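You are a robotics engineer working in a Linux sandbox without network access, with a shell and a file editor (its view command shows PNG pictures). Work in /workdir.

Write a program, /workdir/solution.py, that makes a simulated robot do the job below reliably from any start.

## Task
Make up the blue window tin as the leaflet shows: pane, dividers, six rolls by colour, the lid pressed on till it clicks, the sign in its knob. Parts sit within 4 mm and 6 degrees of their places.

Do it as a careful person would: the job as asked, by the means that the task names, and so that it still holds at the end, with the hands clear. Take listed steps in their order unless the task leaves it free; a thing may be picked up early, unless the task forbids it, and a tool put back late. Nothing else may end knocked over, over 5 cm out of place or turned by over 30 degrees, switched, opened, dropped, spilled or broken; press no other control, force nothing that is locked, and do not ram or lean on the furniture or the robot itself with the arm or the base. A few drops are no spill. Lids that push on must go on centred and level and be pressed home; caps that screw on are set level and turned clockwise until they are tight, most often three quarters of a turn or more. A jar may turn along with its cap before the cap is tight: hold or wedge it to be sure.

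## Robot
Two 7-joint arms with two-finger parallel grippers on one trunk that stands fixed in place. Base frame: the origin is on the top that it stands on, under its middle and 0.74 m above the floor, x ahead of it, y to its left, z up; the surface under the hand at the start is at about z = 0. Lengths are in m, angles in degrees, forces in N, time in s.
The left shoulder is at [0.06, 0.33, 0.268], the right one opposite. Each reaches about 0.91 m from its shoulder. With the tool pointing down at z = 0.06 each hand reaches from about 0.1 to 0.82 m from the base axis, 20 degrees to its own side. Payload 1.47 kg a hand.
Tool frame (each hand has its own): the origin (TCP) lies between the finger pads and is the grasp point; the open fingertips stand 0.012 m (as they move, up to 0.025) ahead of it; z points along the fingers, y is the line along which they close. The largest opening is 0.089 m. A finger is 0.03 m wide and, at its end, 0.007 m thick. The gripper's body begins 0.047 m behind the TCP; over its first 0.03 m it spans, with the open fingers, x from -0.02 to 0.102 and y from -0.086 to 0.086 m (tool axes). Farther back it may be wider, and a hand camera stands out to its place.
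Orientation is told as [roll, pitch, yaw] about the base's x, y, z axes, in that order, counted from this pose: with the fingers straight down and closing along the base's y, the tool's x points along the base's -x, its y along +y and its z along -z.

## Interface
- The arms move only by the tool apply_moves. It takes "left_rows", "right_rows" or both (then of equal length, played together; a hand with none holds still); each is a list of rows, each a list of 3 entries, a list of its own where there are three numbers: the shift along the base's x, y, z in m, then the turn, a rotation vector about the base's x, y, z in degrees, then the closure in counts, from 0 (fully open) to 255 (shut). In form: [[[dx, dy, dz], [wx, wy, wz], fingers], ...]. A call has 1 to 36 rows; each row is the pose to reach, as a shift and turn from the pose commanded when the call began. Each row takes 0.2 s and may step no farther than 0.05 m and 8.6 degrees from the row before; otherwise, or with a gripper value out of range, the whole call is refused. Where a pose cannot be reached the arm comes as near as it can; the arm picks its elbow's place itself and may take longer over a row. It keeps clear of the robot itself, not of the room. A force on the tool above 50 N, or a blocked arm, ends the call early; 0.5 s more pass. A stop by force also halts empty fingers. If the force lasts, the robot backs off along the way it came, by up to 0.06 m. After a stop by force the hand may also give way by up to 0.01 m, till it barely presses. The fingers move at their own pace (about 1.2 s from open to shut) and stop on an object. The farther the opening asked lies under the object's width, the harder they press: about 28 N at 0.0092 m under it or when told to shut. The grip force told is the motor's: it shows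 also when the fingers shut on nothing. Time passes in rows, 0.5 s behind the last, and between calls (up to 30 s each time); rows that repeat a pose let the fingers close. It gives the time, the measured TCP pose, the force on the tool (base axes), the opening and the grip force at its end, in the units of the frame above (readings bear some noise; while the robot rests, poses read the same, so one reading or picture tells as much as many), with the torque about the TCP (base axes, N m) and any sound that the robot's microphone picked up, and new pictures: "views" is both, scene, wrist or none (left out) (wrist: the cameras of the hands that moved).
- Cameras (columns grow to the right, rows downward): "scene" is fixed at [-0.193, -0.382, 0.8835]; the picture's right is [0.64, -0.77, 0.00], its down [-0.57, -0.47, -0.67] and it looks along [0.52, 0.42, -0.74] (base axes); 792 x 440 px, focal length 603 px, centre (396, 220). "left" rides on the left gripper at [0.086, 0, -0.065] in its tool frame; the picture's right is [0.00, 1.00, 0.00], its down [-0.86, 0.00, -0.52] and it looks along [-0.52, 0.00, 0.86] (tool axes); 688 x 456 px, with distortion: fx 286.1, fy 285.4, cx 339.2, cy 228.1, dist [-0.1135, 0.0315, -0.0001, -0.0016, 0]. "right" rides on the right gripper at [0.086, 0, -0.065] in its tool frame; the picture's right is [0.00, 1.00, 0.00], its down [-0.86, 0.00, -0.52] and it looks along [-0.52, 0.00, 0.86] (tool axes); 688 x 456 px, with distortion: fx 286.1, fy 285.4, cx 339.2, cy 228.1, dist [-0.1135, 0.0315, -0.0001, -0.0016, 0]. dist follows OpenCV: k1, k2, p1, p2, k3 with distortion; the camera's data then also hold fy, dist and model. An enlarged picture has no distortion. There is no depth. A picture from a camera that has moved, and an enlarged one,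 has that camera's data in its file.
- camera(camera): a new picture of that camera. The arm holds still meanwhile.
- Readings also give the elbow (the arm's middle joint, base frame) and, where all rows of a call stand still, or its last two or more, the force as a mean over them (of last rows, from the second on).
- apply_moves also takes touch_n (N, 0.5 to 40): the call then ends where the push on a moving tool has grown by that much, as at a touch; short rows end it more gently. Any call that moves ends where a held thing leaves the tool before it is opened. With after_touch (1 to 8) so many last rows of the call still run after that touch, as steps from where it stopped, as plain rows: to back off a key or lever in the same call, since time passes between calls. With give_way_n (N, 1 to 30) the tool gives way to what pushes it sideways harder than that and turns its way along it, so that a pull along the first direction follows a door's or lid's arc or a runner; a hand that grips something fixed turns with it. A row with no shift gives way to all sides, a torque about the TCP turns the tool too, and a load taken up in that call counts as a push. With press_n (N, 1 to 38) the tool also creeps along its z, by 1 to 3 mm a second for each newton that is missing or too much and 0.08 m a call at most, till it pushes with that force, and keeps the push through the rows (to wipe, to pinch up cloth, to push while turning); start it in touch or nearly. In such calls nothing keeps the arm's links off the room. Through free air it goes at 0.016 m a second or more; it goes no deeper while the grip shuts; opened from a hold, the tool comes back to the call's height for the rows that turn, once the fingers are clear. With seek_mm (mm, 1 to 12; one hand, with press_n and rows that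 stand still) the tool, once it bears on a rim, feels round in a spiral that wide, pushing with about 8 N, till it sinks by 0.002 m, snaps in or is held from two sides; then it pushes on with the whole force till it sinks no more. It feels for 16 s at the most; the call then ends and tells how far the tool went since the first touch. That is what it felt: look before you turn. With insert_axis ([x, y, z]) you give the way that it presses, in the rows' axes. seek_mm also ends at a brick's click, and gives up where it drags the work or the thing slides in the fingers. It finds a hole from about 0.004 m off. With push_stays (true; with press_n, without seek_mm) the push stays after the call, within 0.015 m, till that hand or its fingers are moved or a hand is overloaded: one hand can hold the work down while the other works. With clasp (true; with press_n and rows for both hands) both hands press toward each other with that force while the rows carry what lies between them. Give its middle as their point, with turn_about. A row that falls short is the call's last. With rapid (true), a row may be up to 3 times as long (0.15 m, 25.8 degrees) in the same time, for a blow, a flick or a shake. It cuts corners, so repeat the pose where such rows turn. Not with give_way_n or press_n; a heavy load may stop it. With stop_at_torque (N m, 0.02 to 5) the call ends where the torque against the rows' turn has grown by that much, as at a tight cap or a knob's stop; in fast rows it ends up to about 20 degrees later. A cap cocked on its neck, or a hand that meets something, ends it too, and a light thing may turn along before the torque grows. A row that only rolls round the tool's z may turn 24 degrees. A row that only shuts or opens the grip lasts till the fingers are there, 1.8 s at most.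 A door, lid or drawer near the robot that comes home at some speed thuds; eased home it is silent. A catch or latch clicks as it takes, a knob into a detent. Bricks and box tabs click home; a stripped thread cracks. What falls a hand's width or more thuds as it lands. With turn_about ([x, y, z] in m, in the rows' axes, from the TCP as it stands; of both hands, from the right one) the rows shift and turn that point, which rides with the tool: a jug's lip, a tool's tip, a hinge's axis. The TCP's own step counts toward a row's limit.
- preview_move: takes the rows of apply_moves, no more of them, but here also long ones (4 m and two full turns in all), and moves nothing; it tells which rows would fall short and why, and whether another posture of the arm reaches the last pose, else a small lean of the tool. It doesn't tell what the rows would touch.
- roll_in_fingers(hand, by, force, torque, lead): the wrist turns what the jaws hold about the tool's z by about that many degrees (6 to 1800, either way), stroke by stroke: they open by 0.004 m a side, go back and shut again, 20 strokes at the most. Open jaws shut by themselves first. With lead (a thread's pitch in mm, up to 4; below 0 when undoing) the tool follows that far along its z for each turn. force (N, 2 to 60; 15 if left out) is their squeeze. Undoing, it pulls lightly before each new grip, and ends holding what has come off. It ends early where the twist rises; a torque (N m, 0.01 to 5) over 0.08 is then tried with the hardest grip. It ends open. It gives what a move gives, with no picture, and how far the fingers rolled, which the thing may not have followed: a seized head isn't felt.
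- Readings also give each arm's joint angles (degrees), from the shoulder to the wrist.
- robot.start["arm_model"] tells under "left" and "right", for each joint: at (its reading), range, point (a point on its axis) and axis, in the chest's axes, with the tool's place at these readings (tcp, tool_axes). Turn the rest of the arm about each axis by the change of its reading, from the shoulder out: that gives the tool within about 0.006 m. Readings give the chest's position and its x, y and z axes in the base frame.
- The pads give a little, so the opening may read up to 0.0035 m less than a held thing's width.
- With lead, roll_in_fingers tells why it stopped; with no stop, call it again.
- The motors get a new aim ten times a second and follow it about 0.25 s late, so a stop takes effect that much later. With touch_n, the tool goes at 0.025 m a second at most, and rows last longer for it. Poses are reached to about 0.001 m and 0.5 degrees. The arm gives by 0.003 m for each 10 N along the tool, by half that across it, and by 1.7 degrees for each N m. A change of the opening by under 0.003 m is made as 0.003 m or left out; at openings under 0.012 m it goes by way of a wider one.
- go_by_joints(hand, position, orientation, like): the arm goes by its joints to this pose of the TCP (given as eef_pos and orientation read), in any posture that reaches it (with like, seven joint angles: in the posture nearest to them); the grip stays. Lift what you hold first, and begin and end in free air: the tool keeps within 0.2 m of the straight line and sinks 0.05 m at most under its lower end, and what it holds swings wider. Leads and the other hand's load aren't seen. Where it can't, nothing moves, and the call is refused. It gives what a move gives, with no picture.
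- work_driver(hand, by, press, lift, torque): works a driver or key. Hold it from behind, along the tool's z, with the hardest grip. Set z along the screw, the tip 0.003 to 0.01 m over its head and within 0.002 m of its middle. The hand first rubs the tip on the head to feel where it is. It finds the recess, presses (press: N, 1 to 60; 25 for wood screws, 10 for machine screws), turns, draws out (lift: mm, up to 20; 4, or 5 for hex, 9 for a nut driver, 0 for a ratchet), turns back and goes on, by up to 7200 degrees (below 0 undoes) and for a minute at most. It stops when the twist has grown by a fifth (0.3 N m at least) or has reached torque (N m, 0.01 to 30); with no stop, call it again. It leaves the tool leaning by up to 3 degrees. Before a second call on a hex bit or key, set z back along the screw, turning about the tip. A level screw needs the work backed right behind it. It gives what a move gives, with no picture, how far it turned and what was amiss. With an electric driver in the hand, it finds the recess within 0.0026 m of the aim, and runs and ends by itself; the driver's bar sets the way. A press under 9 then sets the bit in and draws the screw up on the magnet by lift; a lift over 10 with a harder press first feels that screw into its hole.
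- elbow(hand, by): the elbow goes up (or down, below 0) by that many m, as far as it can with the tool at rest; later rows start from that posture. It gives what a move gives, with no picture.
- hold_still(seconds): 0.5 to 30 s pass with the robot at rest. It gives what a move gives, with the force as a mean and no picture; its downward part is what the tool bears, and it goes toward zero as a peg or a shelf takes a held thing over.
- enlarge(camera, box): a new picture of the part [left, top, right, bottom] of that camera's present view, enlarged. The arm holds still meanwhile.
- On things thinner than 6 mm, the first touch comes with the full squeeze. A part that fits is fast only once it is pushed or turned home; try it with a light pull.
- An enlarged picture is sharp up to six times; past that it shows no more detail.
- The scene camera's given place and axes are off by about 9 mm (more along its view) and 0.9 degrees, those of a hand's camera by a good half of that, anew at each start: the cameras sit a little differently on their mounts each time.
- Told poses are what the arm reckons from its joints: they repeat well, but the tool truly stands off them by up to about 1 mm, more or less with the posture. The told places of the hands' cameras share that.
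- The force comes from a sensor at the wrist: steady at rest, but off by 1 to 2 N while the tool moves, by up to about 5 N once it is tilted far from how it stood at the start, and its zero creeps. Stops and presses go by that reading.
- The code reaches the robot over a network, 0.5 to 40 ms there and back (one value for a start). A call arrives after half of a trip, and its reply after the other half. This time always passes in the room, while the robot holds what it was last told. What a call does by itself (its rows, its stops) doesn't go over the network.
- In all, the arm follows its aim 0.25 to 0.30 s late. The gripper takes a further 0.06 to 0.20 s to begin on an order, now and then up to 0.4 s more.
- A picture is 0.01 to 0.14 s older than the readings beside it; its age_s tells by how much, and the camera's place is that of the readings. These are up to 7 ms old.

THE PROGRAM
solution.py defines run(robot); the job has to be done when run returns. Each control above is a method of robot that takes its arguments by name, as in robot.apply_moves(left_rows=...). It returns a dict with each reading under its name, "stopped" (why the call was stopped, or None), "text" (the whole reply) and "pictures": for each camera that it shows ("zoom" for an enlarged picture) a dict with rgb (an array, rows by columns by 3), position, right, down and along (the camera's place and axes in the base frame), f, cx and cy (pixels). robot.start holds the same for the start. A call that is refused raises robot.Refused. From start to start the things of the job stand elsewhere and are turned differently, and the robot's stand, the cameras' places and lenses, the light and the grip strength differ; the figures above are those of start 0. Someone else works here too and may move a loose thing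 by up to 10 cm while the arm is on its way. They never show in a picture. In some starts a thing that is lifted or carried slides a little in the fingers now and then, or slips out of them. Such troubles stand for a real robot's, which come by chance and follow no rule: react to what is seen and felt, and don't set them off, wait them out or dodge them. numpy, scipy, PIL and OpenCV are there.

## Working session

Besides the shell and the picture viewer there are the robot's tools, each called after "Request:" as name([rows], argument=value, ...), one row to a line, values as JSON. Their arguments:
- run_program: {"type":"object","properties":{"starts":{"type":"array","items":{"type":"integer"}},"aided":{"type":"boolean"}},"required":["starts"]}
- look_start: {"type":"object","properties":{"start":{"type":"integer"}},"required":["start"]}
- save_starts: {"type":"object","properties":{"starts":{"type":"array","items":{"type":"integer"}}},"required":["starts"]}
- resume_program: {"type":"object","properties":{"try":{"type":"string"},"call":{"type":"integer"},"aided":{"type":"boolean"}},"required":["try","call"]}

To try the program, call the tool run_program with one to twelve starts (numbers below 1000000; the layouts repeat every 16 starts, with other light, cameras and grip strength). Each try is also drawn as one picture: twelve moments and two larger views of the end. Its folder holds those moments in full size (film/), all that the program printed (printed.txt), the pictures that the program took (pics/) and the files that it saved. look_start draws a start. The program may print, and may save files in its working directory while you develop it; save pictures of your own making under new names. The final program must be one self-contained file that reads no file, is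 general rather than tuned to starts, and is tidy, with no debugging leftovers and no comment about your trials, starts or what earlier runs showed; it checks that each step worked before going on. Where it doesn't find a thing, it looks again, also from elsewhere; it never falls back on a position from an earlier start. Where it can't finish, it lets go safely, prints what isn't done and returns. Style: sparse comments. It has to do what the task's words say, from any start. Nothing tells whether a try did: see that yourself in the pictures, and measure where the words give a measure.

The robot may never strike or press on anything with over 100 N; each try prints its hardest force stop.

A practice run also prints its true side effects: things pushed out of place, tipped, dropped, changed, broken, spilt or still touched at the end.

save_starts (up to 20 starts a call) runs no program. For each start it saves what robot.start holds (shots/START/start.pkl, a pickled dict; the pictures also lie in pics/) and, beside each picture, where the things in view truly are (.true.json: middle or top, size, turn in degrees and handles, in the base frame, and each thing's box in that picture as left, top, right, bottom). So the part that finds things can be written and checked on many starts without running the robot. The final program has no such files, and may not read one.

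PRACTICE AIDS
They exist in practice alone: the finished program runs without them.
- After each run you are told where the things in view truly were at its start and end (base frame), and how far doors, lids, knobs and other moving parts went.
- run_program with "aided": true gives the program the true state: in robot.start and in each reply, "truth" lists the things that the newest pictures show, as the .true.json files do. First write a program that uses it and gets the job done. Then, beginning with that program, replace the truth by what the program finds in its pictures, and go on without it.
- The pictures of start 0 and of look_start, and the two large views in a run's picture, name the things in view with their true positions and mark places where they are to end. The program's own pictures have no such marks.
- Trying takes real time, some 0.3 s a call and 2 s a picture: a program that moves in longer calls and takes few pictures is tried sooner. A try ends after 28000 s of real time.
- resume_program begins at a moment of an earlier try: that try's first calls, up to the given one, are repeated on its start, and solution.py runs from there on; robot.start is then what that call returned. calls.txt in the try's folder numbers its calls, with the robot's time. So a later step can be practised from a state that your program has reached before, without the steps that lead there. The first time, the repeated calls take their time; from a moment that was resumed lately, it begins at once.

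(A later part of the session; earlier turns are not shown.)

```bash
cd /workdir && wc -l main.py && sed -n 1,520p main.py
```

```text
1483 main.py
"""Makes up the blue window tin: pane, dividers, six rolls, lid and sign."""
from collections import namedtuple
from contextlib import suppress
from functools import lru_cache
from itertools import product

import cv2
import numpy as np
from scipy.optimize import linear_sum_assignment
from scipy.spatial.distance import cdist
from scipy.spatial.transform import Rotation

UP = np.array([0.0, 0.0, 1.0])
MM = 0.001
OPEN = 0.089
FLOOR = 0.004
CARRY = 0.24


def frame(x=0.0, y=0.0, z=0.0, roll=0.0, pitch=0.0, yaw=0.0):
    pose = np.eye(4)
    pose[:3, :3] = Rotation.from_euler("xyz", [roll, pitch, yaw], degrees=True).as_matrix()
    pose[:3, 3] = x, y, z
    return pose


def apply(pose, points):
    return np.asarray(points) @ pose[:3, :3].T + pose[:3, 3]


def unit(v):
    return v / (np.linalg.norm(v, axis=-1, keepdims=True) + 1e-12)


def heading(pose):
    return np.degrees(np.arctan2(pose[1, 0], pose[0, 0]))


def apart(a, b):
    return np.linalg.norm(a[:2, 3] - b[:2, 3])


def tilt_of(pose):
    return np.degrees(np.arccos(np.clip(pose[2, 2], -1, 1)))


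def turn_between(a, b):
    return Rotation.from_matrix(b[:3, :3] @ a[:3, :3].T).as_rotvec(degrees=True)


def levelled(pose):
    return frame(*pose[:3, 3], yaw=heading(pose))


def at_height(pose, z):
    return frame(z=z - pose[2, 3]) @ pose


def upward(axis):
    """The most upward direction square to the axis."""
    return unit(UP - axis[2] * axis)


def axes_at(point, x, z):
    pose = frame(*point)
    pose[:3, :3] = np.transpose([x, np.cross(z, x), z])
    return pose


inverse = np.linalg.inv
DOWN = frame(pitch=180)

# Weights of log red, green and blue that are higher on a thing than beside it.
BLUE = (-1.0, 0.0, 1.0)
BRIGHT = (0.33, 0.33, 0.33)
DARK = (-0.33, -0.33, -0.33)
TAN = (0.8, 0.2, -0.5)
TAN_ON_YELLOW = (2.5, -2.0, -0.3)
YELLOW = (0.3, 1.0, -0.7)
YELLOW_ON_TAN = (-1.0, 1.6, -0.6)
GLASS = (-3.0, 1.7, 1.5)
PINK = (0.6, -1.0, 0.4)
GREEN = (-0.5, 1.0, -0.5)
TINTS = {"white": BRIGHT, "pink": PINK, "green": GREEN}


class Boxes:
    """A thing made of boxes, each (x0, x1, y0, y1, z0, z1) in mm."""

    def __init__(self, boxes, tint, step=7, bevel=0.0, above=-np.inf):
        self.tint, self.bevel = tint, bevel * MM
        boxes = np.array(boxes, float).reshape(-1, 3, 2) * MM
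        self.low, self.high = boxes.min(2), boxes.max(2)
        samples, axes = [], np.eye(3)
        for low, high in zip(self.low, self.high):
            for k, s, t in product(range(3), (-1, 1), (-1, 1)):
                if high[k] > low[k]:
                    a, b = s * axes[k - 1], t * axes[k - 2]
                    count = max(3, round((high[k] - low[k]) / (step * MM)))
                    for u in np.arange(1, count + 1) / (count + 1):
                        point = low + (high - low) * ((a + b > 0) + u * axes[k])
                        samples.append((point, axes[k], a, b))
        self.samples = np.array([s for s in samples if s[0][2] > above * MM]).transpose(1, 0, 2)

    def outline(self, eye):
        """Points of the silhouette, with its direction and the way out of it."""
        points, along, a, b = self.samples
        sight = eye - points
        out = unit(np.cross(along, sight))
        out *= np.sign((out * (a + b)).sum(1))[:, None]
        ray = (points + 0.5 * MM * out - eye)[:, None] + 1e-12
        t = np.stack([(self.low - eye) / ray, (self.high - eye) / ray])
        backed = (t.min(0).max(2) <= t.max(0).min(2)).any(1)
        keep = ((a * sight).sum(1) * (b * sight).sum(1) < 0) & ~backed
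        points = points - self.bevel * np.minimum((out * a).sum(1), (out * b).sum(1))[:, None] * out
        return points[keep], along[keep], out[keep]

    def distance(self, points):
        d = np.maximum(self.low - points[:, None], points[:, None] - self.high)
        return (np.linalg.norm(np.maximum(d, 0), axis=2) + np.minimum(d.max(2), 0)).min(1)


class Cylinder:
    """A cracker roll about its middle, with its axis along z. The crackers show inside a clear film."""
    radius, half, film = 0.0235, 0.0472, 0.0016
    ring = np.array([(np.cos(a), np.sin(a), 0) for a in np.arange(40) * np.pi / 20])

    def __init__(self, tint):
        self.tint = tint

    def outline(self, eye):
        facing, parts = self.ring @ eye > self.radius, []
        for side in (-1, 1):
            on_end = side * eye[2] > self.half
            rim = self.ring[facing != on_end]
            parts.append((self.radius * rim + side * self.half * UP, np.cross(UP, rim), rim if on_end else side * UP + 0 * rim))
            if np.linalg.norm(eye[:2]) > 2 * self.radius:
                a = np.arctan2(eye[1], eye[0]) + side * np.arccos(self.radius / np.linalg.norm(eye[:2]))
                out = np.tile([np.cos(a), np.sin(a), 0], (20, 1))
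                parts.append((self.radius * out + np.linspace(-0.045, 0.045, 20)[:, None] * UP, UP + 0 * out, out))
        return map(np.concatenate, zip(*parts))

    def distance(self, points):
        d = np.stack([np.hypot(points[:, 0], points[:, 1]) - self.radius, abs(points[:, 2]) - self.half], 1)
        return np.linalg.norm(np.maximum(d, 0), axis=1) + np.minimum(d.max(1), 0) - self.film


class RollEnd(Cylinder):
    """The rim and the hole of a roll's upper end."""

    def outline(self, eye):
        out = np.r_[self.ring, self.ring[::2]]
        radius = np.repeat([0.0243, 0.0082], [40, 20])[:, None]
        return radius * out + 0.0468 * UP, np.cross(UP, out), out


def face(length, width, z, tint, step=7):
    return Boxes([(-length / 2, length / 2, -width / 2, width / 2, z, z)], tint, step)


def mirrored(*boxes):
    return [(side * x0, side * x1, *rest) for x0, x1, *rest in boxes for side in (-1, 1)]


WALLS = [(-111.5, 111.5, 73.5, 76.5, 0, 90), (-114.7, 114.7, 76.5, 79.7, 74.5, 78),
         *mirrored((108.5, 111.5, -76.5, 76.5, 0, 90), (111.5, 114.7, -76.5, 76.5, 74.5, 78),
                   (77.3, 111.5, -76.5, -73.5, 0, 90), (78, 92, -73.5, -65.7, 0, 86))]
TIN = Boxes([(-111.5, 111.5, -76.5, 76.5, 0, 20), *WALLS], BLUE, bevel=0.9)
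CLOSED_TIN = Boxes([(-111.5, 111.5, -76.5, 76.5, 0, 80), (-115, 115, -80, 80, 78.5, 110)], BLUE, bevel=0.9)
ROLL_END = RollEnd(None)


def fingertips(width):
    return 0.025 - 0.013 * (width / 0.089) ** 2.3


def finger(width, side):
    """Points on the hull of one finger and its links, in the tool frame; the first six are on its end."""
    tip = fingertips(width)
    knots = np.array([(-0.077, 0.02, 0.045), (-0.047, 0.02, 0.042), (-0.02, 0.016, 0.018), (tip - 0.01, 0.015, 0.013), (tip, 0.015, 0.007)])
    levels = np.transpose([np.interp(np.linspace(tip, -0.077, 11), knots[:, 0], values) for values in knots.T])
    return np.array([(x, side * (width / 2 + y), z) for z, half, thick in levels for x in (-half, 0, half) for y in (0, thick)])


class View:
    """One picture. The mount is its camera's error (m, degrees), shared with the hand that refines it."""

    def __init__(self, picture, mount, tool, width):
        self.picture, self.mount, self.cache = picture, mount, {}
        self.told = np.eye(4)
        self.told[:3, :3] = Rotation.from_matrix(np.array([picture[k] for k in ("right", "down", "along")]).T).as_matrix()
        self.told[:3, 3] = picture["position"]
        self.log = np.log(picture["rgb"].astype(np.float32) + 15)
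        self.free = np.ones(self.log.shape[:2], np.uint8)
        for side in (-1, 1):
            hull = finger(width, side)
            hull = apply(tool, hull[hull[:, 2] > -0.05])
            hull = cv2.convexHull(self.project(hull).clip(-5000, 5000).astype(np.int32))
            cv2.fillConvexPoly(self.free, hull, 0)
        self.free[[0, 1, -2, -1]] = self.free[:, [0, 1, -2, -1]] = 0

    def camera(self, change=0):
        return self.told @ frame(*(self.mount + change))

    def project(self, points, change=0):
        p = self.picture
        v = apply(inverse(self.camera(change)), points)
        depth = np.maximum(v[..., 2], 0.5 * np.hypot(v[..., 0], v[..., 1]) + 1e-6)
        x, y = v[..., 0] / depth, v[..., 1] / depth
        k1, k2, p1, p2, k3 = p.get("dist", np.zeros(5))
        r = x * x + y * y
        x, y = x * k + 2 * p1 * x * y + p2 * (r + 2 * x * x), y * k + p1 * (r + 2 * y * y) + 2 * p2 * x * y
        return np.stack([p["cx"] + p["f"] * x, p["cy"] + p.get("fy", p["f"]) * y], -1).astype(np.float32) - 0.5

    def sees(self, uv):
        return sample(self.free, uv, cv2.INTER_NEAREST, cv2.BORDER_CONSTANT) > 0

    def edges(self, tint, blur):
        key = tint, round(float(blur) * 2) / 2
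        if key not in self.cache:
            self.cache = {old: field for old, field in self.cache.items() if old[0] == tint}
            self.cache[key] = edge_field(self.log, tint, max(key[1], 0.8))
        return self.cache[key]

    def outline(self, shape, pose):
        """The shape's visible outline: its points, their pixels and the normals in the picture."""
        points, along, out = shape.outline((inverse(pose) @ self.camera())[:3, 3])
        uv, ahead, outside = self.project(apply(pose, [points, points + MM * along, points + MM * out]))
        normal = unit(ahead - uv)[:, ::-1] * np.float32([1, -1])
        normal *= np.sign((normal * (outside - uv)).sum(1))[:, None]
        seen = self.sees(uv)
        return points[seen], uv[seen], normal[seen]

    def flow(self, points, pose, with_mount=False):
        """How the pixels shift with the pose's six values (and with the mount's)."""
        steps = np.diag([MM, MM, MM, 0.3, 0.3, 0.3])
        moved = [self.project(apply(pose @ frame(*s), points)) for s in steps]
        if with_mount:
            moved += [self.project(apply(pose, points), s) for s in steps]
        size = np.resize(steps.sum(0), len(moved))
        return (np.array(moved) - self.project(apply(pose, points))) / size[:, None, None]


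def sample(image, uv, mode=cv2.INTER_LINEAR, border=cv2.BORDER_REPLICATE):
    if not uv.size:
        return np.zeros(uv.shape[:-1] + image.shape[2:], image.dtype)
    grid = uv.astype(np.float32).reshape(-1, uv.shape[-2], 2)
    return cv2.remap(image, grid, None, mode, borderMode=border).reshape(uv.shape[:-1] + image.shape[2:])


def edge_field(log, tint, blur, knee=0.12):
    """Edge vectors of length below one: downhill in the tint, or at doubled angles if there is none."""
    weights = np.float32([tint] if tint else [BRIGHT, BLUE, PINK])
    smooth = cv2.GaussianBlur(log @ weights.T, (0, 0), blur).reshape(*log.shape[:2], -1)
    dy, dx = np.gradient(smooth, axis=(0, 1))
    g = -(dx + 1j * dy) * np.float32(2.5 * np.hypot(blur, 1))
    g = g[..., 0] / (abs(g[..., 0]) + 2 * knee) if tint else (g * g).sum(2) / ((abs(g) ** 2).sum(2) + knee ** 2)
    return np.dstack([g.real, g.imag]).astype(np.float32)


def directions(normal, tint):
    x, y = normal.T
    return normal if tint else np.stack([x * x - y * y, 2 * x * y], 1)


def search(views, shape, pose, spread, rounds=4, tries=1500):
    """The pose within the spread (m, degrees) whose outline lies best on edges."""
    spread, random = np.array(spread, float), np.random.default_rng(0)
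    for _ in range(rounds):
        steps = random.uniform(-1, 1, (tries, 6)) * spread
        steps[0], score = 0, np.zeros(tries)
        for view in views:
            points, uv, normal = view.outline(shape, pose)
            if len(points):
                shift = np.tensordot(steps, view.flow(points, pose), 1)
                field = view.edges(shape.tint, min(np.abs(shift[:50]).mean() / 4, 3))
                found = sample(field, uv + shift, cv2.INTER_NEAREST, cv2.BORDER_CONSTANT)
                score += found.reshape(tries, -1) @ directions(normal, shape.tint).ravel()
        pose = pose @ frame(*steps[score.argmax()])
        spread = spread * 0.45
    return pose


def match(view, shape, pose, window):
    """For each point of the outline: the offset of the edge nearby, in pixels, and its strength."""
    points, uv, normal = view.outline(shape, pose)
    offsets = np.arange(-window - 1, window + 1.1, 0.5)
    line = uv[:, None] + offsets[:, None] * normal[:, None]
    profile = (sample(view.edges(shape.tint, 1), line) * directions(normal, shape.tint)[:, None]).sum(2) * view.sees(line)
    peak = (profile[:, 1:-1] > profile[:, :-2]) & (profile[:, 1:-1] >= profile[:, 2:])
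    best = (peak * profile[:, 1:-1] * np.exp(-0.5 * (offsets[1:-1] / window) ** 2)).argmax(1)
    rows = np.arange(len(points))
    a, b, c = (profile[rows, best + k] for k in range(3))
    offset = offsets[best + 1] + 0.25 * (a - c) / np.minimum(a - 2 * b + c, -1e-6) * peak[rows, best]
    return points, normal, offset, np.maximum(b, 0) * peak[rows, best]


def refine(views, shape, pose, spread, windows=(4, 3, 2, 2), mount=None):
    """Least squares on the outline's edges; given the views' mount, that is refined as well."""
    scale = np.array(spread, float) if mount is None else np.r_[spread, [5 * MM] * 3, [0.6] * 3]
    for window in windows:
        slopes, offsets, strengths = [], [], []
        for view in views:
            points, normal, offset, strength = match(view, shape, pose, window)
            slopes.append((view.flow(points, pose, mount is not None) * normal).sum(2).T * scale)
            offsets.append(offset)
            strengths.append(strength)
        slope, offset, strength = map(np.concatenate, (slopes, offsets, strengths))
        prior = np.zeros(len(scale)) if mount is None else np.r_[np.zeros(6), mount / scale[6:]]
        step = np.zeros(len(scale))
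        for width in np.geomspace(window, window / 3, 5):
            weighted = slope.T * strength ** 2 / (1 + ((offset - slope @ step) / width) ** 2) ** 2
            step = np.linalg.solve(weighted @ slope + 2 * np.eye(len(scale)), weighted @ offset - 2 * prior)
        pose = pose @ frame(*(step * scale)[:6])
        if mount is not None:
            mount += (step * scale)[6:]
    return pose


def support(views, shape, pose, window=2):
    """The share of the visible outline that lies on edges."""
    hits = []
    for view in views:
        _, _, offset, strength = match(view, shape, pose, window)
        hits += list(np.clip(strength / 0.4, 0, 1) * (abs(offset) < 0.75 * window))
    return sum(hits) / max(len(hits), 20)


def fit(views, shape, pose, spread):
    pose = refine(views, shape, search(views, shape, pose, spread), spread)
    return pose, support(views, shape, pose)


CELL = 0.003
GRID = np.stack(np.meshgrid(np.arange(0.03, 0.8, CELL), np.arange(-0.69, 0.75, CELL), 0), -1)[:, :, 0]


def edges_from_above(views, level, tint, blur):
    """The mean edge field of the views, laid on the grid at that height."""
    field, seen = 0, 0
    for view in views:
        uv = view.project(GRID + level * UP)
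        free = cv2.erode(view.sees(uv).astype(np.float32), np.ones((5, 5)))[..., None]
        field += edge_field(sample(cv2.blur(view.log, (2, 2)), uv), tint, blur) * free
        seen += free
    return field / np.maximum(seen, 2)


def sweep(views, shape, rest, level, turns, count, avoid=(), blur=1.5, near=None, spacing=0.035):
    """Likely places on the table of a shape in that resting pose, by its outline at one level; best first."""
    points, _, out = shape.outline(apply(inverse(rest), 10 * UP))
    points, out = apply(rest, points), out @ rest[:3, :3].T
    points, out = (a[abs(points[:, 2] - level) < 0.03] for a in (points, out))
    field = edges_from_above(views, level, shape.tint, blur)
    reach = int(np.linalg.norm(points[:, :2], axis=1).max() / CELL) + 2
    scores = []
    for turn in turns:
        kernel = np.zeros((2 * reach + 1, 2 * reach + 1, 2), np.float32)
        columns, rows = (np.round(apply(frame(yaw=turn), points)[:, :2] / CELL).astype(int) + reach).T
        np.add.at(kernel, (rows, columns), directions(unit(apply(frame(yaw=turn), out)[:, :2]), shape.tint) / len(points))
        scores.append(sum(cv2.filter2D(field[..., k], -1, kernel[..., k], borderType=cv2.BORDER_CONSTANT) for k in (0, 1)))
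    best, score, found = np.argmax(scores, 0), np.max(scores, 0), []
    for thing in avoid:
        score[thing.distance(GRID.reshape(-1, 3) + 0.02 * UP).reshape(score.shape) < 0.018] = -1
    if near is not None:
        score *= np.clip(1.5 - np.linalg.norm(GRID[..., :2] - near[:2, 3], axis=2) / 0.2, 0.3, 1)
    for _ in range(count):
        at = np.unravel_index(score.argmax(), score.shape)
        found.append(frame(*GRID[at], yaw=turns[best[at]]) @ rest)
        score[np.linalg.norm(GRID - GRID[at], axis=2) < spacing] = -1
    return found


def best_fit(views, shape, guesses, spread):
    return max((fit(views, shape, pose, spread) for pose in guesses), key=lambda found: found[1], default=(None, 0))


def colour_of(views, pose):
    ring, values = Cylinder.ring[::4], []
    for view in views:
        eye = (inverse(pose) @ view.camera())[:3, 3]
        if abs(unit(eye)[2]) > 0.7:
            points = 0.017 * ring + np.sign(eye[2]) * Cylinder.half * UP
        else:
            points = Cylinder.radius * unit(eye * [1, 1, 0]) + np.r_[-0.04:-0.015:5j, 0.015:0.04:5j][:, None] * UP
        uv = view.project(apply(pose, points))
        values += list(sample(view.log, uv)[view.sees(uv)] @ GREEN)
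    green = np.median(values or [0])
    return "green" if green > 0.22 else "pink" if green < -0.22 else "white"


def crinkles(view, pose):
    """How rough a roll's end is along its radii: the open end is crinkled, the folded one smooth."""
    points = np.arange(0.005, 0.0215, MM)[:, None, None] * Cylinder.ring + Cylinder.half * UP
    shade = sample(cv2.GaussianBlur(view.log @ np.float32(BRIGHT), (0, 0), 1.5), view.project(apply(pose, points)))
    return np.median(abs(np.diff(shade, axis=0)))


def upside_down(views, plate, pose):
    """Whether a plate's slots or print show at the mirrored places instead of their own."""
    def contrast(view, place):
        rows = plate.marks[:, None] * UP + np.linspace(-0.45, 0.45, 15)[:, None] * [plate.length, 0, 0]
        marks, rows = (sample(view.log, view.project(apply(place, points))) for points in (plate.marks, rows))
        return abs(marks - np.median(rows, 1)).sum()

    return sum(contrast(view, pose @ plate.flip) - contrast(view, pose) for view in views) > 0


class Trouble(Exception):
    """A step did not go as it should."""


class Unreachable(Trouble):
    """The arm did not get to a pose."""


class Thing:
    def __init__(self, name, shape, body=None, pose=None):
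        self.name, self.shape, self.body, self.pose = name, shape, body or shape, pose

    def distance(self, points):
        return self.body.distance(apply(inverse(self.pose), points))


Grip = namedtuple("Grip", "width opening squeeze release")
Plan = namedtuple("Plan", "cost hand grip grasp hold")
SLOPES = [frame(), *(frame(**{axis: angle}) for axis in ("roll", "pitch") for angle in (20, -20, 40, -40))]


class Part(Thing):
    """A thing that goes into the tin. Its seat is its pose in the tin's frame."""
    turns, tilts, raises, foot, patience = (0, 180), (0, 15, -15, 25, -25, 35, -35, 45, -45), (0,), 0.0, 3
    placed = lying = inverted = False
    last = lost_at = doubted = None
    tries, fumbles, trail = 0, 0, ()

    def set_pose(self, pose, inside=False):
        self.pose = pose

    def measure(self, views):
        return fit(views, self.shape, self.pose, self.spread)

    def lose(self, near):
        self.pose = None
        if self.lost_at is None:
            self.lost_at = near

    def hold(self, tilt=0):
        """The tool's pose in the part's frame, leaning about the line along which the fingers close."""
        tip, sin, cos = fingertips(self.grip.width), np.sin(np.radians(tilt)), np.cos(np.radians(tilt))
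        z = self.top - self.depth + tip * cos + 0.011 * abs(sin)
        return frame(x=(tip - 0.008) * sin, z=z) @ DOWN @ frame(pitch=tilt)


class Plate(Part):
    """A flat part; its origin is the middle of its lower edge. The marks (x, z in mm) tell its top from its foot."""
    grip, depth = Grip(0.003, 0.022, 0.0, 0.016), 0.02

    def __init__(self, name, length, height, tints, seat, marks=()):
        box, (fallen, slotted, seated) = [(-length / 2, length / 2, -1.5, 1.5, 0, height)], tints
        super().__init__(name, Boxes(box, fallen, step=4))
        self.face, self.upper = face(length, height, 0, fallen), Boxes(box, fallen, step=4, above=16)
        self.in_slot = Boxes(box, slotted, step=4, above=16)
        self.stub = Boxes([(-12, 12, -1.5, 1.5, 0, height)], slotted, step=2, above=height - 1)
        self.edge = Boxes(box, seated, step=4, above=height - 1)
        self.length, self.top, self.size, self.seat = length * MM, height * MM, length / 2 * MM + 0.02, seat
        self.marks = np.array([(x, 0, z) for x, z in marks]).reshape(-1, 3) * MM
        self.centre, self.flip = self.top / 2 * UP, frame(z=self.top, roll=180)
        self.core = np.array(list(product(np.linspace(-0.5, 0.5, 5) * self.length, [0], (0, self.top / 2, self.top))))

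    def set_pose(self, pose, inside=False):
        self.inverted = tilt_of(pose) > 122 and len(self.marks) > 0
        self.pose = pose @ self.flip if tilt_of(pose) > 122 else pose
        self.lying, leaning = tilt_of(self.pose) > 58, tilt_of(pose) > 15
        self.depth, self.grip = (0.012, Plate.grip._replace(opening=0.014)) if leaning else (Plate.depth, Plate.grip)
        self.shape = self.edge if inside else self.body if leaning else self.in_slot
        self.spread = [0, 0.003, 0.004, 0, 1.5, 1] if inside else [0.01, 0.005, 0.004, *((8, 3, 5) if leaning else (3, 2, 2))]

    def misfit(self, views, pose):
        """How plainly the upper edge stops short of its ends or runs on past them, as another plate's would."""
        within, beyond = ([support(views, self.stub, pose @ frame(side * (self.length / 2 + x))) for side in (-1, 1)]
                          for x in (-0.017, 0.017))
        return 1.5 * (max(0.35 - min(within), 0) + max(max(beyond) - 0.35, 0))

    def fit_in_slot(self, views, slot):
        pose, score = best_fit(views, self.in_slot, [slot @ frame(x) for x in (-0.025, 0.025)], [0.03, 0.003, 0, 0, 0, 1])
        score -= self.misfit(views, pose)
        # If it was just seen here, a fallen plate may be hiding it.
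        hidden = score < 0.46 and self.last is not None and abs((inverse(slot) @ self.last)[1, 3]) < 0.012
        return (self.last, 0.46) if hidden and self.shape is self.in_slot else (pose, score)

    def measure(self, views):
        pose, score = super().measure(views)
        if self.shape is self.in_slot:
            return pose, score - self.misfit(views, pose)
        if self.shape is self.body:
            # Its lower edge may be hidden.
            high = (pose if tilt_of(pose) < 90 else pose @ self.flip) @ frame(z=self.top)
            guesses = [high @ frame(roll=roll) @ frame(z=-self.top) for roll in range(-24, 25, 8)]
            other, other_score = best_fit(views, self.upper, guesses, [0.003, 0.003, 0.003, 4, 1, 1])
            if other_score > max(score, support(views, self.upper, guesses[3]) + 0.05):
                pose, score = other, other_score
            sunk = min(apply(pose, self.core)[:, 2].min() - 0.0015, 0)
            self.set_pose(frame(z=-sunk) @ (pose @ self.flip if upside_down(views, self, pose) else pose))
            return self.pose, score
        return pose, score

    def guesses(self, places):
        """Poses in which it may have come to rest, each with the shape and the spread to fit."""
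        for level in (0.004, 0.04, 0.1):
            for flat, slope in product(places(self.face, frame(z=level), level, range(0, 180, 5)), SLOPES):
                yield self.body, flat @ slope @ frame(roll=90) @ frame(*-self.centre), [0.008, 0.015, 0.008, 12, 3, 10]
        for foot in (0.002, 0.02):
            for pose in places(self.edge, frame(z=foot), foot + self.top, range(0, 180, 2), blur=1, alone=True):
                yield self.upper, pose, [0.008, 0.008, 0.008, 12, 3, 3]

    def bed(self):
        """The frame of the lying plate's upper face, with x along it."""
        normal = self.pose[:3, 1] * np.sign(self.pose[2, 1])
```

```bash
cd /workdir && sed -n 520,1000p main.py
```

```text
        normal = self.pose[:3, 1] * np.sign(self.pose[2, 1])
        return axes_at(apply(self.pose, self.centre) + 0.0015 * normal, self.pose[:3, 0], normal)

    def side_grasps(self):
        """Ways to pinch it by two edges where it lies: a penalty, the grip and the tool's pose."""
        end = self.length / 2 - 0.015
        pinches = [(self.top, turn, shift, pitch) for turn in (0, 180) for shift in {min(end, 0.048), end} for pitch in range(-15, 46, 15)]
        if self.length < OPEN - 0.01:
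            pinches += [(self.length, 90, shift, pitch) for shift in (0, -0.012, 0.012) for pitch in range(-60, 61, 15)]
        # The more the fingers lean, the deeper they must reach past the edges.
        bites = [(bite, lean) for bite, lean in product((12, 6, 3), (0, -3, 3, -10, 10, -19, 19)) if abs(lean) < 2 * bite]
        for (span, turn, shift, pitch), (bite, lean), half in product(pinches, bites, (0, 180)):
            depth = bite * MM + span / 2 * abs(np.sin(np.radians(lean))) - 0.015 * abs(np.sin(np.radians(pitch)))
            tips = self.bed() @ frame(yaw=turn) @ frame(x=shift, z=-depth, roll=lean) @ frame(pitch=pitch) @ frame(yaw=half) @ DOWN
            wide = min(span + 0.009, OPEN)
            penalty = 12 / bite + (lean / 12) ** 2 + abs(pitch) / 8 + 40 * abs(shift)
            yield penalty, Grip(span, wide, span - 0.009, wide), tips @ frame(z=-fingertips(span))

    def nudges(self):
        """Ways to move it where it lies: its shift, the fingertips' place, and the radius at which they roll it."""
        for turn, aside in product(range(0, 360, 90), (0, -0.012, 0.012, -0.022, 0.022)):
            edge = self.bed() @ frame(yaw=turn) @ frame(-(self.top if turn % 180 else self.length) / 2, aside, -0.004)
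            way = 0.04 * levelled(edge)[:3, 0]
            yield way, edge[:3, 3] - way / 2, 0


class Sign(Plate):
    def __init__(self):
        super().__init__("sign", 70, 55, (YELLOW, YELLOW_ON_TAN, YELLOW), frame(z=0.1235), product(range(-20, 21, 2), range(40, 50, 2)))

    def set_pose(self, pose, inside=False):
        super().set_pose(pose)
        if inside:
            self.shape = self.upper

    def guesses(self, places):
        for (shape, pose, spread), turn in product(super().guesses(places), (0, 90)):
            yield shape, pose @ frame(*self.centre, pitch=turn) @ frame(*-self.centre), spread


class Roll(Part):
    grip, depth, core = Grip(0.05, 0.064, 0.04, 0.053), 0.019, np.linspace(-0.03, 0.03, 5)[:, None] * UP
    top, foot, centre, turns, raises, patience = 0.049, 0.049, np.zeros(3), range(0, 360, 20), (0, 0.009), 7

    def __init__(self, colour, x, y):
        super().__init__(colour + " roll", ROLL_END, Cylinder(TINTS[colour]))
        self.colour, self.seat = colour, frame(x, y, FLOOR + self.foot, yaw=90)

    def set_pose(self, pose, inside=False):
        self.pose = pose @ DOWN if pose[2, 2] < 0 else pose
        self.lying, leaning = tilt_of(self.pose) > 45, tilt_of(self.pose) > 8
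        self.shape, self.size = (self.body, 0.14) if leaning else (ROLL_END, 0.09)
        self.spread = [0.008, 0.012, 0.012, 10, 6, 0] if leaning else [0.012, 0.012, 0.006, 0, 0, 0]

    def guesses(self, places):
        for level in (0.03, 0.06, 0.09, 0.12):
            for flat, slope in product(places(self.body, frame(z=level, pitch=90), level, range(0, 180, 10)), (0, 25, -25, 50, -50)):
                yield self.body, flat @ frame(pitch=slope), [0.015, 0.008, 0.015, 10, 14, 0]
        for level in (0.102, 0.135, 0.16):
            for pose in places(ROLL_END, frame(z=level - self.top), level, [0], blur=1):
                yield ROLL_END, pose, [0.004, 0.004, 0.012, 0, 0, 0]

    def bed(self):
        """The frame of the lying roll with x along it and z upward."""
        return axes_at(self.pose[:3, 3], self.pose[:3, 2], upward(self.pose[:3, 2]))

    def side_grasps(self):
        for turn, lean in product((0, 180), (0, 12, -12, 24, -24)):
            yield (lean / 15) ** 2, Grip(0.05, 0.06, 0.04, 0.06), self.bed() @ frame(roll=lean) @ frame(z=0.008, yaw=turn) @ DOWN

    def nudges(self):
        for side in (-1, 1):
            along, across, _ = side * levelled(self.bed())[:3, :3].T
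            yield 0.016 * across, self.pose[:3, 3], 0.025
            yield 0.04 * along, self.pose[:3, 3] - 0.07 * along - 0.005 * UP, 0


class Lid(Part):
    grip, depth = Grip(0.024, 0.045, 0.0, 0.04), 0.023
    top, size, seat, clicked = 0.059, 0.15, frame(z=0.0785), False
    spread = [0.008, 0.008, 0.005, 4, 4, 3]

    def __init__(self):
        lid = (-115, 115, -80, 80, 0, 31.5)
        super().__init__("lid", Boxes([lid], BLUE, bevel=0.9), Boxes([lid, (-23, 23, -12, 12, 0, 59)], BLUE))
        self.face, self.core = face(230, 160, 31.5, BLUE), np.array([[0, 0, 0.03]])

    def guesses(self, places):
        for level in (0.04, 0.07, 0.1, 0.12):
            for flat, slope in product(places(self.face, frame(z=level - 0.0315), level, range(0, 180, 4)), SLOPES):
                yield self.shape, flat @ slope, [0.015, 0.015, 0.015, 12, 12, 4]


CAMERA, SIGHT = np.array([0.086, 0, -0.065]), np.array([-0.518, 0, 0.855])
HOUSING = np.array([*product(np.linspace(0.03, 0.103, 6), (-0.025, 0, 0.025), np.linspace(-0.05, -0.11, 6)),
                    *product((-0.04, 0, 0.04), (-0.045, 0, 0.045), np.linspace(-0.09, -0.21, 5))])


@lru_cache
def hand_hull(width):
    return np.r_[finger(width, -1), finger(width, 1), HOUSING]


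def tip_room(things, tool, inner, outer, way):
    """The least gap to the things of the fingertips' ends, taken between two widths and moved along a way."""
    tips = [(x, side * width / 2, fingertips(inner)) for x, side, width in product((-0.015, 0, 0.015), (-1, 1), np.linspace(inner, outer, 5))]
    swept = apply(tool, tips) + np.linspace(0, 1, int(np.linalg.norm(way) / 0.003) + 1)[:, None, None] * way
    return min(thing.distance(swept.reshape(-1, 3)).min() for thing in things)


def viewpoint(point, yaw, distance):
    tool = frame(yaw=yaw) @ DOWN
    return frame(*(point - apply(tool, CAMERA + distance * SIGHT))) @ tool


class Hand:
    def __init__(self, robot, side, walls):
        self.robot, self.side, self.sign, self.walls = robot, side, 1 if side == "right" else -1, walls
        model, chest = robot.start["arm_model"][side], np.array(robot.start["chest position"])
        self.zero, self.limits = np.radians(model["at"]), np.radians(model["range"])
        self.points, self.axes = np.array(model["point"]) + chest, unit(np.array(model["axis"]))
        self.home = np.eye(4)
        self.home[:3, :3], self.home[:3, 3] = np.array(model["tool_axes"]).T, np.array(model["tcp"]) + chest
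        self.column = np.array([0.06, -0.33 * self.sign])
        self.mount, self.closure, self.failed, self.knocks = np.zeros(6), 0, [], 0
        self.load, self.held, self.origin, self.clicked = None, None, None, False
        self.read(robot.start)
        self.aim = self.pose

    def forward(self, joints):
        chain, points, axes = np.eye(4), [], []
        turns = Rotation.from_rotvec(self.axes * (joints - self.zero)[:, None]).as_matrix()
        for point, axis, turn in zip(self.points, self.axes, turns):
            points.append(apply(chain, point))
            axes.append(chain[:3, :3] @ axis)
            link = np.eye(4)
            link[:3, :3], link[:3, 3] = turn, point - turn @ point
            chain = chain @ link
        return chain @ self.home, np.array(points), np.array(axes)

    def joints(self, pose):
        """Joint angles for the pose with the elbow up, or None if it is out of reach or too near the walls."""
        hull = hand_hull(OPEN)
        if (self.walls.distance(apply(pose, hull)) < 0.008 - 0.2 * hull[:, 2]).any():
            return None
        x, y = pose[:2, 3] - self.column
        azimuth = np.degrees(np.arctan2(y, x))
        yaw = np.degrees(np.arctan2(-pose[0, 1], pose[1, 1]))
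        joints = np.radians([self.sign * azimuth, -20, 0, 130, 0, 75, self.sign * (180 - (yaw - azimuth) % 360)])
        free = [0, 1, 3, 4, 5, 6]
        for _ in range(30):
            tool, points, axes = self.forward(joints)
            error = np.r_[pose[:3, 3] - tool[:3, 3], 0.3 * np.radians(turn_between(tool, pose))]
            if np.linalg.norm(error) < 1e-4:
                joints[6] = (joints[6] + np.pi) % (2 * np.pi) - np.pi
                # High poses are reached by the joints, which keeps farther from the limits than rows do.
                spare = np.degrees(np.minimum(joints - self.limits[:, 0], self.limits[:, 1] - joints).min())
                return np.degrees(joints) if spare > (3.5 if pose[2, 3] > 0.2 else 2) else None
            slope = np.c_[np.cross(axes, tool[:3, 3] - points), 0.3 * axes].T[:, free]
            step = np.linalg.solve(slope.T @ slope + 1e-5 * np.eye(6), slope.T @ error)
            joints[free] += step * min(1, 0.4 / abs(step).max())
        return None

    def inward(self, pose):
        """The pose drawn back from the walls to where the hand is free to turn."""
        beyond = np.maximum((inverse(self.walls.pose) @ pose)[:3, 3] - (0.55, 0.06, np.inf), 0)
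        return frame(*-self.walls.pose[:3, :3] @ beyond) @ pose

    def crowding(self, pose, width, things, margin=0.012):
        """A penalty for too little room between the hand and the robot, the table or the things."""
        hull = apply(pose, hand_hull(width))
        gaps = [np.linalg.norm(hull[:, :2] - axis, axis=1).min() - radius
                for axis, radius in ((self.column, 0.06), (self.column * [1, -1], 0.145), (0, 0.06))]
        gaps.append(hull[:, 2].min() + 0.012)
        near = [thing.distance(hull).min() for thing in things]
        touching = 8 * sum(gap < MM for gap in near) + 20 * (gaps[1] < -0.006)
        return sum((max(margin - gap, 0) / 0.006) ** 2 for gap in gaps + near) + touching

    def cost(self, pose, width, things, margin=0.012):
        """How awkward a pose is: by the room, the joints, the reach and what has failed there before."""
        joints = self.joints(pose)
        if joints is None:
            return np.inf
        near = [bad for bad in self.failed if apart(pose, bad) < 0.012 + 0.07 * abs(pose[2, 1])]
        failures = sum(np.linalg.norm(turn_between(pose, bad)) < 6 for bad in near)
        strain = (joints[6] / 130) ** 4 + np.sum((pose[:2, 3] - self.column) ** 2) / 0.25
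        return self.crowding(pose, width, things, margin) + strain + 30 * failures

    def read(self, reply):
        self.pose = frame(*reply[self.side + "_eef_pos"], *reply[self.side + "_orientation"]) @ DOWN
        self.width = reply[self.side + "_width"]
        self.clicked |= any(sound in reply.get("text", "") for sound in ("snap", "click"))
        if self.load and self.width < self.held.squeeze + 0.0012:
            part, self.load, self.aim = self.load, None, self.pose
            part.lose(self.pose)
            raise Trouble(f"the {part.name} is not in the fingers")
        return reply

    def rows(self, rows, **options):
        rows = [[list(map(float, shift)), list(map(float, turn)), self.closure] for shift, turn in rows]
        return self.read(self.robot.apply_moves(**{self.side + "_rows": rows}, **options))

    def stay(self, count, **options):
        return self.rows(np.zeros((count, 2, 3)), **options)

    def grip(self, width):
        closure = float(255 * (1 - width / OPEN))
        if closure != self.closure:
            self.closure = closure
            self.stay(3)

    def take(self, part, grip, origin):
        self.grip(grip.squeeze)
        self.load, self.held, self.origin, self.clicked = part, grip, origin, False
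        self.stay(1)
        if not -0.0045 < self.width - grip.width < 0.0015:
            self.load = None
            raise Trouble(f"the {part.name} is askew or not alone in the fingers")

    def let_go(self):
        self.load = None
        self.grip(self.held.release)

    def move(self, goal, step=0.03, **options):
        """Goes in a straight line; tells whether something stopped it."""
        for _ in range(2):
            shift, turn = goal[:3, 3] - self.aim[:3, 3], turn_between(self.aim, goal)
            count = int(max(np.linalg.norm(shift) / step, np.linalg.norm(turn) / 6)) + 1
            start = self.aim
            for first in range(0, count, 36):
                rows = np.arange(1, min(count - first, 36) + 1)[:, None, None] / count * np.array([shift, turn])
                stopped = self.rows(rows, **options)["stopped"]
                share = (self.pose - start)[:3, 3] @ shift / (shift @ shift + 1e-9) if stopped else (first + len(rows)) / count
                self.aim = np.eye(4)
                self.aim[:3, :3] = Rotation.from_rotvec(min(share, 1) * turn, degrees=True).as_matrix() @ start[:3, :3]
                self.aim[:3, 3] = start[:3, 3] + share * shift
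                if stopped:
                    return True
            if np.linalg.norm(self.pose[:3, 3] - goal[:3, 3]) < 0.003:
                return False
            self.aim = self.pose
        self.failed.append(goal)
        raise Unreachable(f"the {self.side} hand falls short")

    def rise(self, z):
        if self.pose[2, 3] < z - 0.003:
            self.move(at_height(self.aim, z))

    def travel(self, goal):
        """Goes by the joints, swinging and turning only well away from the walls and the arms' columns."""
        joints = self.joints(goal)
        if joints is None:
            raise Unreachable(f"the {self.side} hand cannot reach that far")
        legs, turning = [(goal, joints)], np.linalg.norm(turn_between(self.pose, goal)) > 20
        for end in (goal, self.pose):
            clear = self.inward(frame(x=0.3 - end[0, 3]) @ end if turning and end[0, 3] < 0.3 else end)
            if apart(clear, end) > 0.03:
                there, via = self.joints(end), self.joints(clear)
                if there is not None and via is not None and abs(via - there).max() < 90:
                    legs.insert(0, (clear, via))
        for pose, like in legs:
            angles = Rotation.from_matrix((pose @ DOWN)[:3, :3]).as_euler("xyz", degrees=True)
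            try:
                reply = self.robot.go_by_joints(hand=self.side, position=pose[:3, 3].tolist(),
                                                orientation=angles.tolist(), like=like.tolist())
            except self.robot.Refused:
                self.failed.append(goal)
                raise Unreachable(f"the {self.side} arm has no way there") from None
            stopped = self.read(reply)["stopped"]
            self.aim = self.pose if stopped else pose
            if stopped:
                self.knocks += 1
                self.failed.append(goal)
                raise Trouble(stopped)

    def look(self, point=None, zoom=1):
        self.read(self.robot.hold_still(seconds=0.5))
        if point is None:
            picture = self.robot.camera(camera=self.side)["pictures"][self.side]
        else:
            lens = self.robot.start["pictures"][self.side]
            ray = apply(inverse(self.pose), point) - CAMERA
            offset = np.array([ray[1], ray @ np.cross(SIGHT, [0, 1, 0])]) / (ray @ SIGHT)
            size = np.array(lens["rgb"].shape[1::-1])
            half = size / 2 / zoom
            middle = np.clip([lens["cx"], lens["cy"]] + lens["f"] * offset, half, size - half)
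            box = np.r_[middle - half, middle + half].astype(int).tolist()
            picture = self.robot.enlarge(camera=self.side, box=box)["pictures"]["zoom"]
        return View(picture, self.mount, self.pose, self.width)


SURVEY = {"right": ((0.42, -0.32, 90, 0), (0.46, -0.36, 180, 22), (0.46, -0.1, 180, 22), (0.42, -0.24, 270, 0)),
          "left": ((0.34, 0.16, 90, 0), (0.38, 0.14, 180, 22), (0.38, 0.4, 180, 22), (0.34, 0.36, 260, 0))}
WIGGLE = ((0, 0), (-1, 0), (1, 0), (-2, 0), (2, 0), (0, -1.5), (0, 1.5), (-3, 0), (3, 0))
TOLERANCES = ((0.0025, 2.5), (0.0032, 3.5), (0.004, 5))
# The hand's turn, tilt and spin in a nudge.
PUSHING = [*product(range(0, 360, 90), (0, 20, -20, 40, -40), [0])]
ROLLING = [*product((90, 270), range(-24, 25, 4), (0, 10, -10))]
MEETING = (0.35, 0, 0.3)
RAILS = (-100, -50, 0, 50, 100)


class Job:
    def __init__(self, robot):
        # The wall behind the leaflet and the shelf to its right; they are taken to be near until it is seen.
        walls = Boxes([(-900, 900, 214, 900, -100, 900), (695, 1500, -900, 900, -100, 900)], None, step=500)
        self.walls = Thing("walls", walls, pose=frame(0.45, yaw=-90))
        self.hands = Hand(robot, "right", self.walls), Hand(robot, "left", self.walls)
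        self.tin = Thing("tin", TIN, Boxes([(-111.5, 111.5, -76.5, 76.5, 0, 3), *WALLS], BLUE, step=50), frame(0.3, 0.05))
        self.leaflet = Thing("leaflet", Boxes([(-210, 210, 0, 300, 0, 0)], BRIGHT), Boxes([(-210, 210, 0, 300, -170, 0)], BRIGHT))
        rails = [(-120, 120, y - 10, y + 10, 0, 22) for y in RAILS]
        self.rack = Thing("slotted board", face(250, 250, 8, DARK), Boxes([(-125, 125, -125, 125, 0, 8), *rails], DARK, step=50))
        card = TAN_ON_YELLOW, TAN, TAN
        self.pane = Plate("pane", 170, 84, (GLASS, GLASS, None), frame(0, -0.0709, FLOOR))
        self.long = Plate("long divider", 214, 56, card, frame(0, 0.0041, FLOOR), product((-37, -35, 35, 37), range(30, 56, 2)))
        self.shorts = [Plate("short divider", 136, 56, card, frame(x, 0.0041, FLOOR, yaw=90), product((-1, 1), range(2, 28, 2)))
                       for x in (-0.0361, 0.0361)]
        self.rolls = [Roll(colour, x, y) for colour, x in zip(TINTS, (-0.0723, 0, 0.0723)) for y in (0.0391, -0.031)]
        self.lid, self.sign = Lid(), Sign()
        self.parts = [self.pane, self.long, *self.shorts, *self.rolls, self.lid, self.sign]
        self.parked, self.reviewer, self.clutter, self.surveys = set(), None, None, 0

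    def other(self, hand):
        return self.hands[hand is self.hands[0]]

    def nearest(self, pose):
        return self.hands[int(pose[1, 3] > 0)]

    def things(self, without=None):
        return [thing for thing in (self.tin, self.leaflet, self.walls, *self.parts) if thing.pose is not None and thing is not without]

    def missing(self, kind):
        """The parts to look for. One that was lost comes last, so that it is not mistaken for its twin."""
        held = [hand.load for hand in self.hands]
        parts = [part for part in self.parts if isinstance(part, kind) and part.pose is None and part not in held]
        return sorted(parts, key=lambda part: part.lost_at is not None)

    def park(self, hand):
        """Puts the hand aside, facing the tin."""
        if hand not in self.parked:
            hand.rise(CARRY)
            x, y = self.tin.pose[:2, 3]
            hand.travel(frame(max(x, 0.3), y - 0.38 * hand.sign, 0.4, yaw=90 * hand.sign) @ DOWN)
            if not hand.load:
                hand.grip(OPEN)
            self.parked.add(hand)

    def use(self, hand):
        self.park(self.other(hand))
        self.parked.discard(hand)

    # Finding things

    def overview(self):
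        """Pictures of the whole table, from other places each time."""
        views, round_ = [], self.surveys % 3
        self.surveys += 1
        for hand in self.hands:
            if not hand.load:
                self.use(hand)
                hand.grip(OPEN)
                for x, y, yaw, tilt in SURVEY[hand.side]:
                    shift = (0, -0.05, 0.04)[round_]
                    with suppress(Unreachable):
                        hand.travel(frame(x + shift, y + shift * hand.sign / 2, 0.37, yaw=yaw + 400 * shift) @ DOWN @ frame(pitch=tilt))
                        views.append(hand.look())
        return views

    def around(self, hand, point, size, count=3):
        """Close pictures of a point from several sides."""
        self.use(hand)
        hand.rise(0.2)
        if not hand.load:
            hand.grip(OPEN)
        x, y = point[:2] - hand.column
        views, azimuth = [], np.degrees(np.arctan2(y, x))
        outside = CLOSED_TIN.distance(apply(inverse(self.tin.pose), [point * [1, 1, 0]]))[0] > 0
        for k, wanted in enumerate(np.linspace(300, 60, count)):
            options = []
            for turn, farther in product(range(-60, 61, 20), (0, 0.06, 0.12)):
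                distance = 0.28 + 0.04 * (k % 2) + farther
                facing = viewpoint(point, azimuth + wanted + turn, distance)
                pose = hand.inward(facing)
                hidden = CLOSED_TIN.distance(apply(inverse(self.tin.pose), np.linspace(point, apply(pose, CAMERA), 20))) < 0.02
                penalty = (turn / 25) ** 2 + farther / 0.04 + (apart(pose, facing) / 0.08) ** 2 + 1.5 * hidden.sum() * outside
                options.append((penalty + hand.cost(pose, OPEN, self.things(), 0.03), distance, pose))
            for cost, distance, pose in sorted(options, key=lambda option: option[0])[:3]:
                with suppress(Unreachable):
                    if cost < 30:
                        hand.travel(pose)
                        views.append(hand.look(point, max(0.75 * distance / size, 1.4)))
                    break
        if len(views) < 2:
            raise Trouble("there is no way to a close look")
        return views

    def tin_guesses(self, views, *known):
        rim = (230, 160, 110) if self.lid.clicked else (223, 153, 90)
        places = [*known, *sweep(views, face(*rim, BLUE), np.eye(4), rim[2] * MM, range(0, 180, 4), 8, blur=2, spacing=0.05)]
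        found = [best_fit(views, self.tin.shape, [place, place @ frame(yaw=180)], [0.01, 0.01, 0, 0, 0, 4]) for place in places]
        return sorted(found, key=lambda item: -support(views, self.tin.shape, item[0], 6))

    def calibrate(self, hand, guess):
        """Finds the tin and, from its known shape, how the hand's camera sits on its mount."""
        views, results = self.around(hand, apply(guess, 0.06 * UP), 0.135, 4), []
        spread = [0.012, 0.012, 0, 0, 0, 4]
        for flip in (0, 180):
            hand.mount[:] = 0
            pose = search(views, TIN, guess @ frame(yaw=flip), spread)
            pose = refine(views, TIN, pose, spread, (16, 12, 8, 5, 3, 2, 2), hand.mount)
            results.append((support(views, TIN, pose), pose, hand.mount.copy()))
        score, pose, mount = max(results, key=lambda result: result[0])
        if score > 0.6:
            self.tin.pose, hand.mount[:] = pose, mount
        else:
            hand.mount[:] = 0
        return score > 0.6

    def begin(self):
        for _ in range(3):
            views = self.overview()
            for guess, _ in self.tin_guesses(views)[:2]:
                with suppress(Trouble):
                    if self.calibrate(self.hands[1], guess) and self.calibrate(self.hands[0], self.tin.pose):
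                        self.parked.clear()
                        return self.find_parts(views)
        raise Trouble("the tin is not to be found")

    def find_tin(self, views):
        pose, score = self.tin_guesses(views, self.tin.pose)[0]
        if score > 0.45 and apart(pose, self.tin.pose) < 0.15:
            self.set_tin(pose)

    def set_tin(self, pose):
        for part in self.parts:
            if part.placed:
                part.pose = pose @ inverse(self.tin.pose) @ part.pose
        if apart(pose, self.tin.pose) > 0.02:
            self.parked.clear()
        self.tin.pose = pose

    def find_leaflet(self, views):
        guesses = sweep(views, self.leaflet.shape, frame(z=0.005, roll=60), 0, range(-130, -49, 2), 10, [self.walls])
        pose, score = best_fit(views, self.leaflet.shape, guesses, [0.03, 0.004, 0.004, 0, 1.5, 1])
        if score > 0.55:
            self.leaflet.pose, self.walls.pose = pose, levelled(pose)

    def find_parts(self, views):
        if self.leaflet.pose is None:
            self.find_leaflet(views)
        for part in self.parts:
            if not part.placed and not any(hand.load is part for hand in self.hands):
                part.last, part.pose = part.pose, None
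        if self.lid.pose is None:
            guesses = sweep(views, self.lid.face, frame(z=0.007), 0.04, range(0, 180, 4), 3, [self.tin])
            pose, score = best_fit(views, self.lid.shape, guesses, self.lid.spread)
            self.lid.pose = pose if score > 0.4 else None
        self.find_plates(views)
        self.find_rolls(views)
        self.clutter = cv2.dilate(np.linalg.norm(edges_from_above(views, 0.004, None, 1.5), axis=2), np.ones((25, 25)))

    def find_plates(self, views):
        guesses = sweep(views, self.rack.shape, np.eye(4), 0.008, range(0, 90, 3), 2, [self.tin])
        board, _ = best_fit(views, self.rack.shape, guesses, [0.005, 0.005, 0, 0, 0, 3])
        slots = Boxes([(-120, 120, y - 2.5, y + 2.5, 22, 22) for y in RAILS], DARK)
        self.rack.pose = max(board, board @ frame(yaw=90), key=lambda pose: support(views, slots, pose))
        plates = self.missing(Plate)
        found = [[plate.fit_in_slot(views, self.rack.pose @ frame(y=y * MM, z=0.008)) for y in RAILS] for plate in plates]
        scores = np.array([[score for _, score in row] for row in found]).reshape(-1, len(RAILS))
        scores[[plate.lost_at is not None for plate in plates]] -= 0.1
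        for k, slot in zip(*linear_sum_assignment(np.maximum(scores, 0.45), maximize=True)):
            if scores[k, slot] > 0.45:
                plates[k].set_pose(found[k][slot][0])

    def find_fallen(self, views, part, least):
        """Looks for a part that lies, leans or stands anywhere, above all near where it was lost."""
        def places(shape, rest, level, turns, blur=1.5, alone=False):
            avoid = [thing for thing in self.things() if alone or thing is self.leaflet]
            return sweep(views, shape, rest, level, turns, 4, avoid, blur, part.lost_at)

        found = [(*fit(views, shape, pose, spread), shape, spread) for shape, pose, spread in part.guesses(places)]
```

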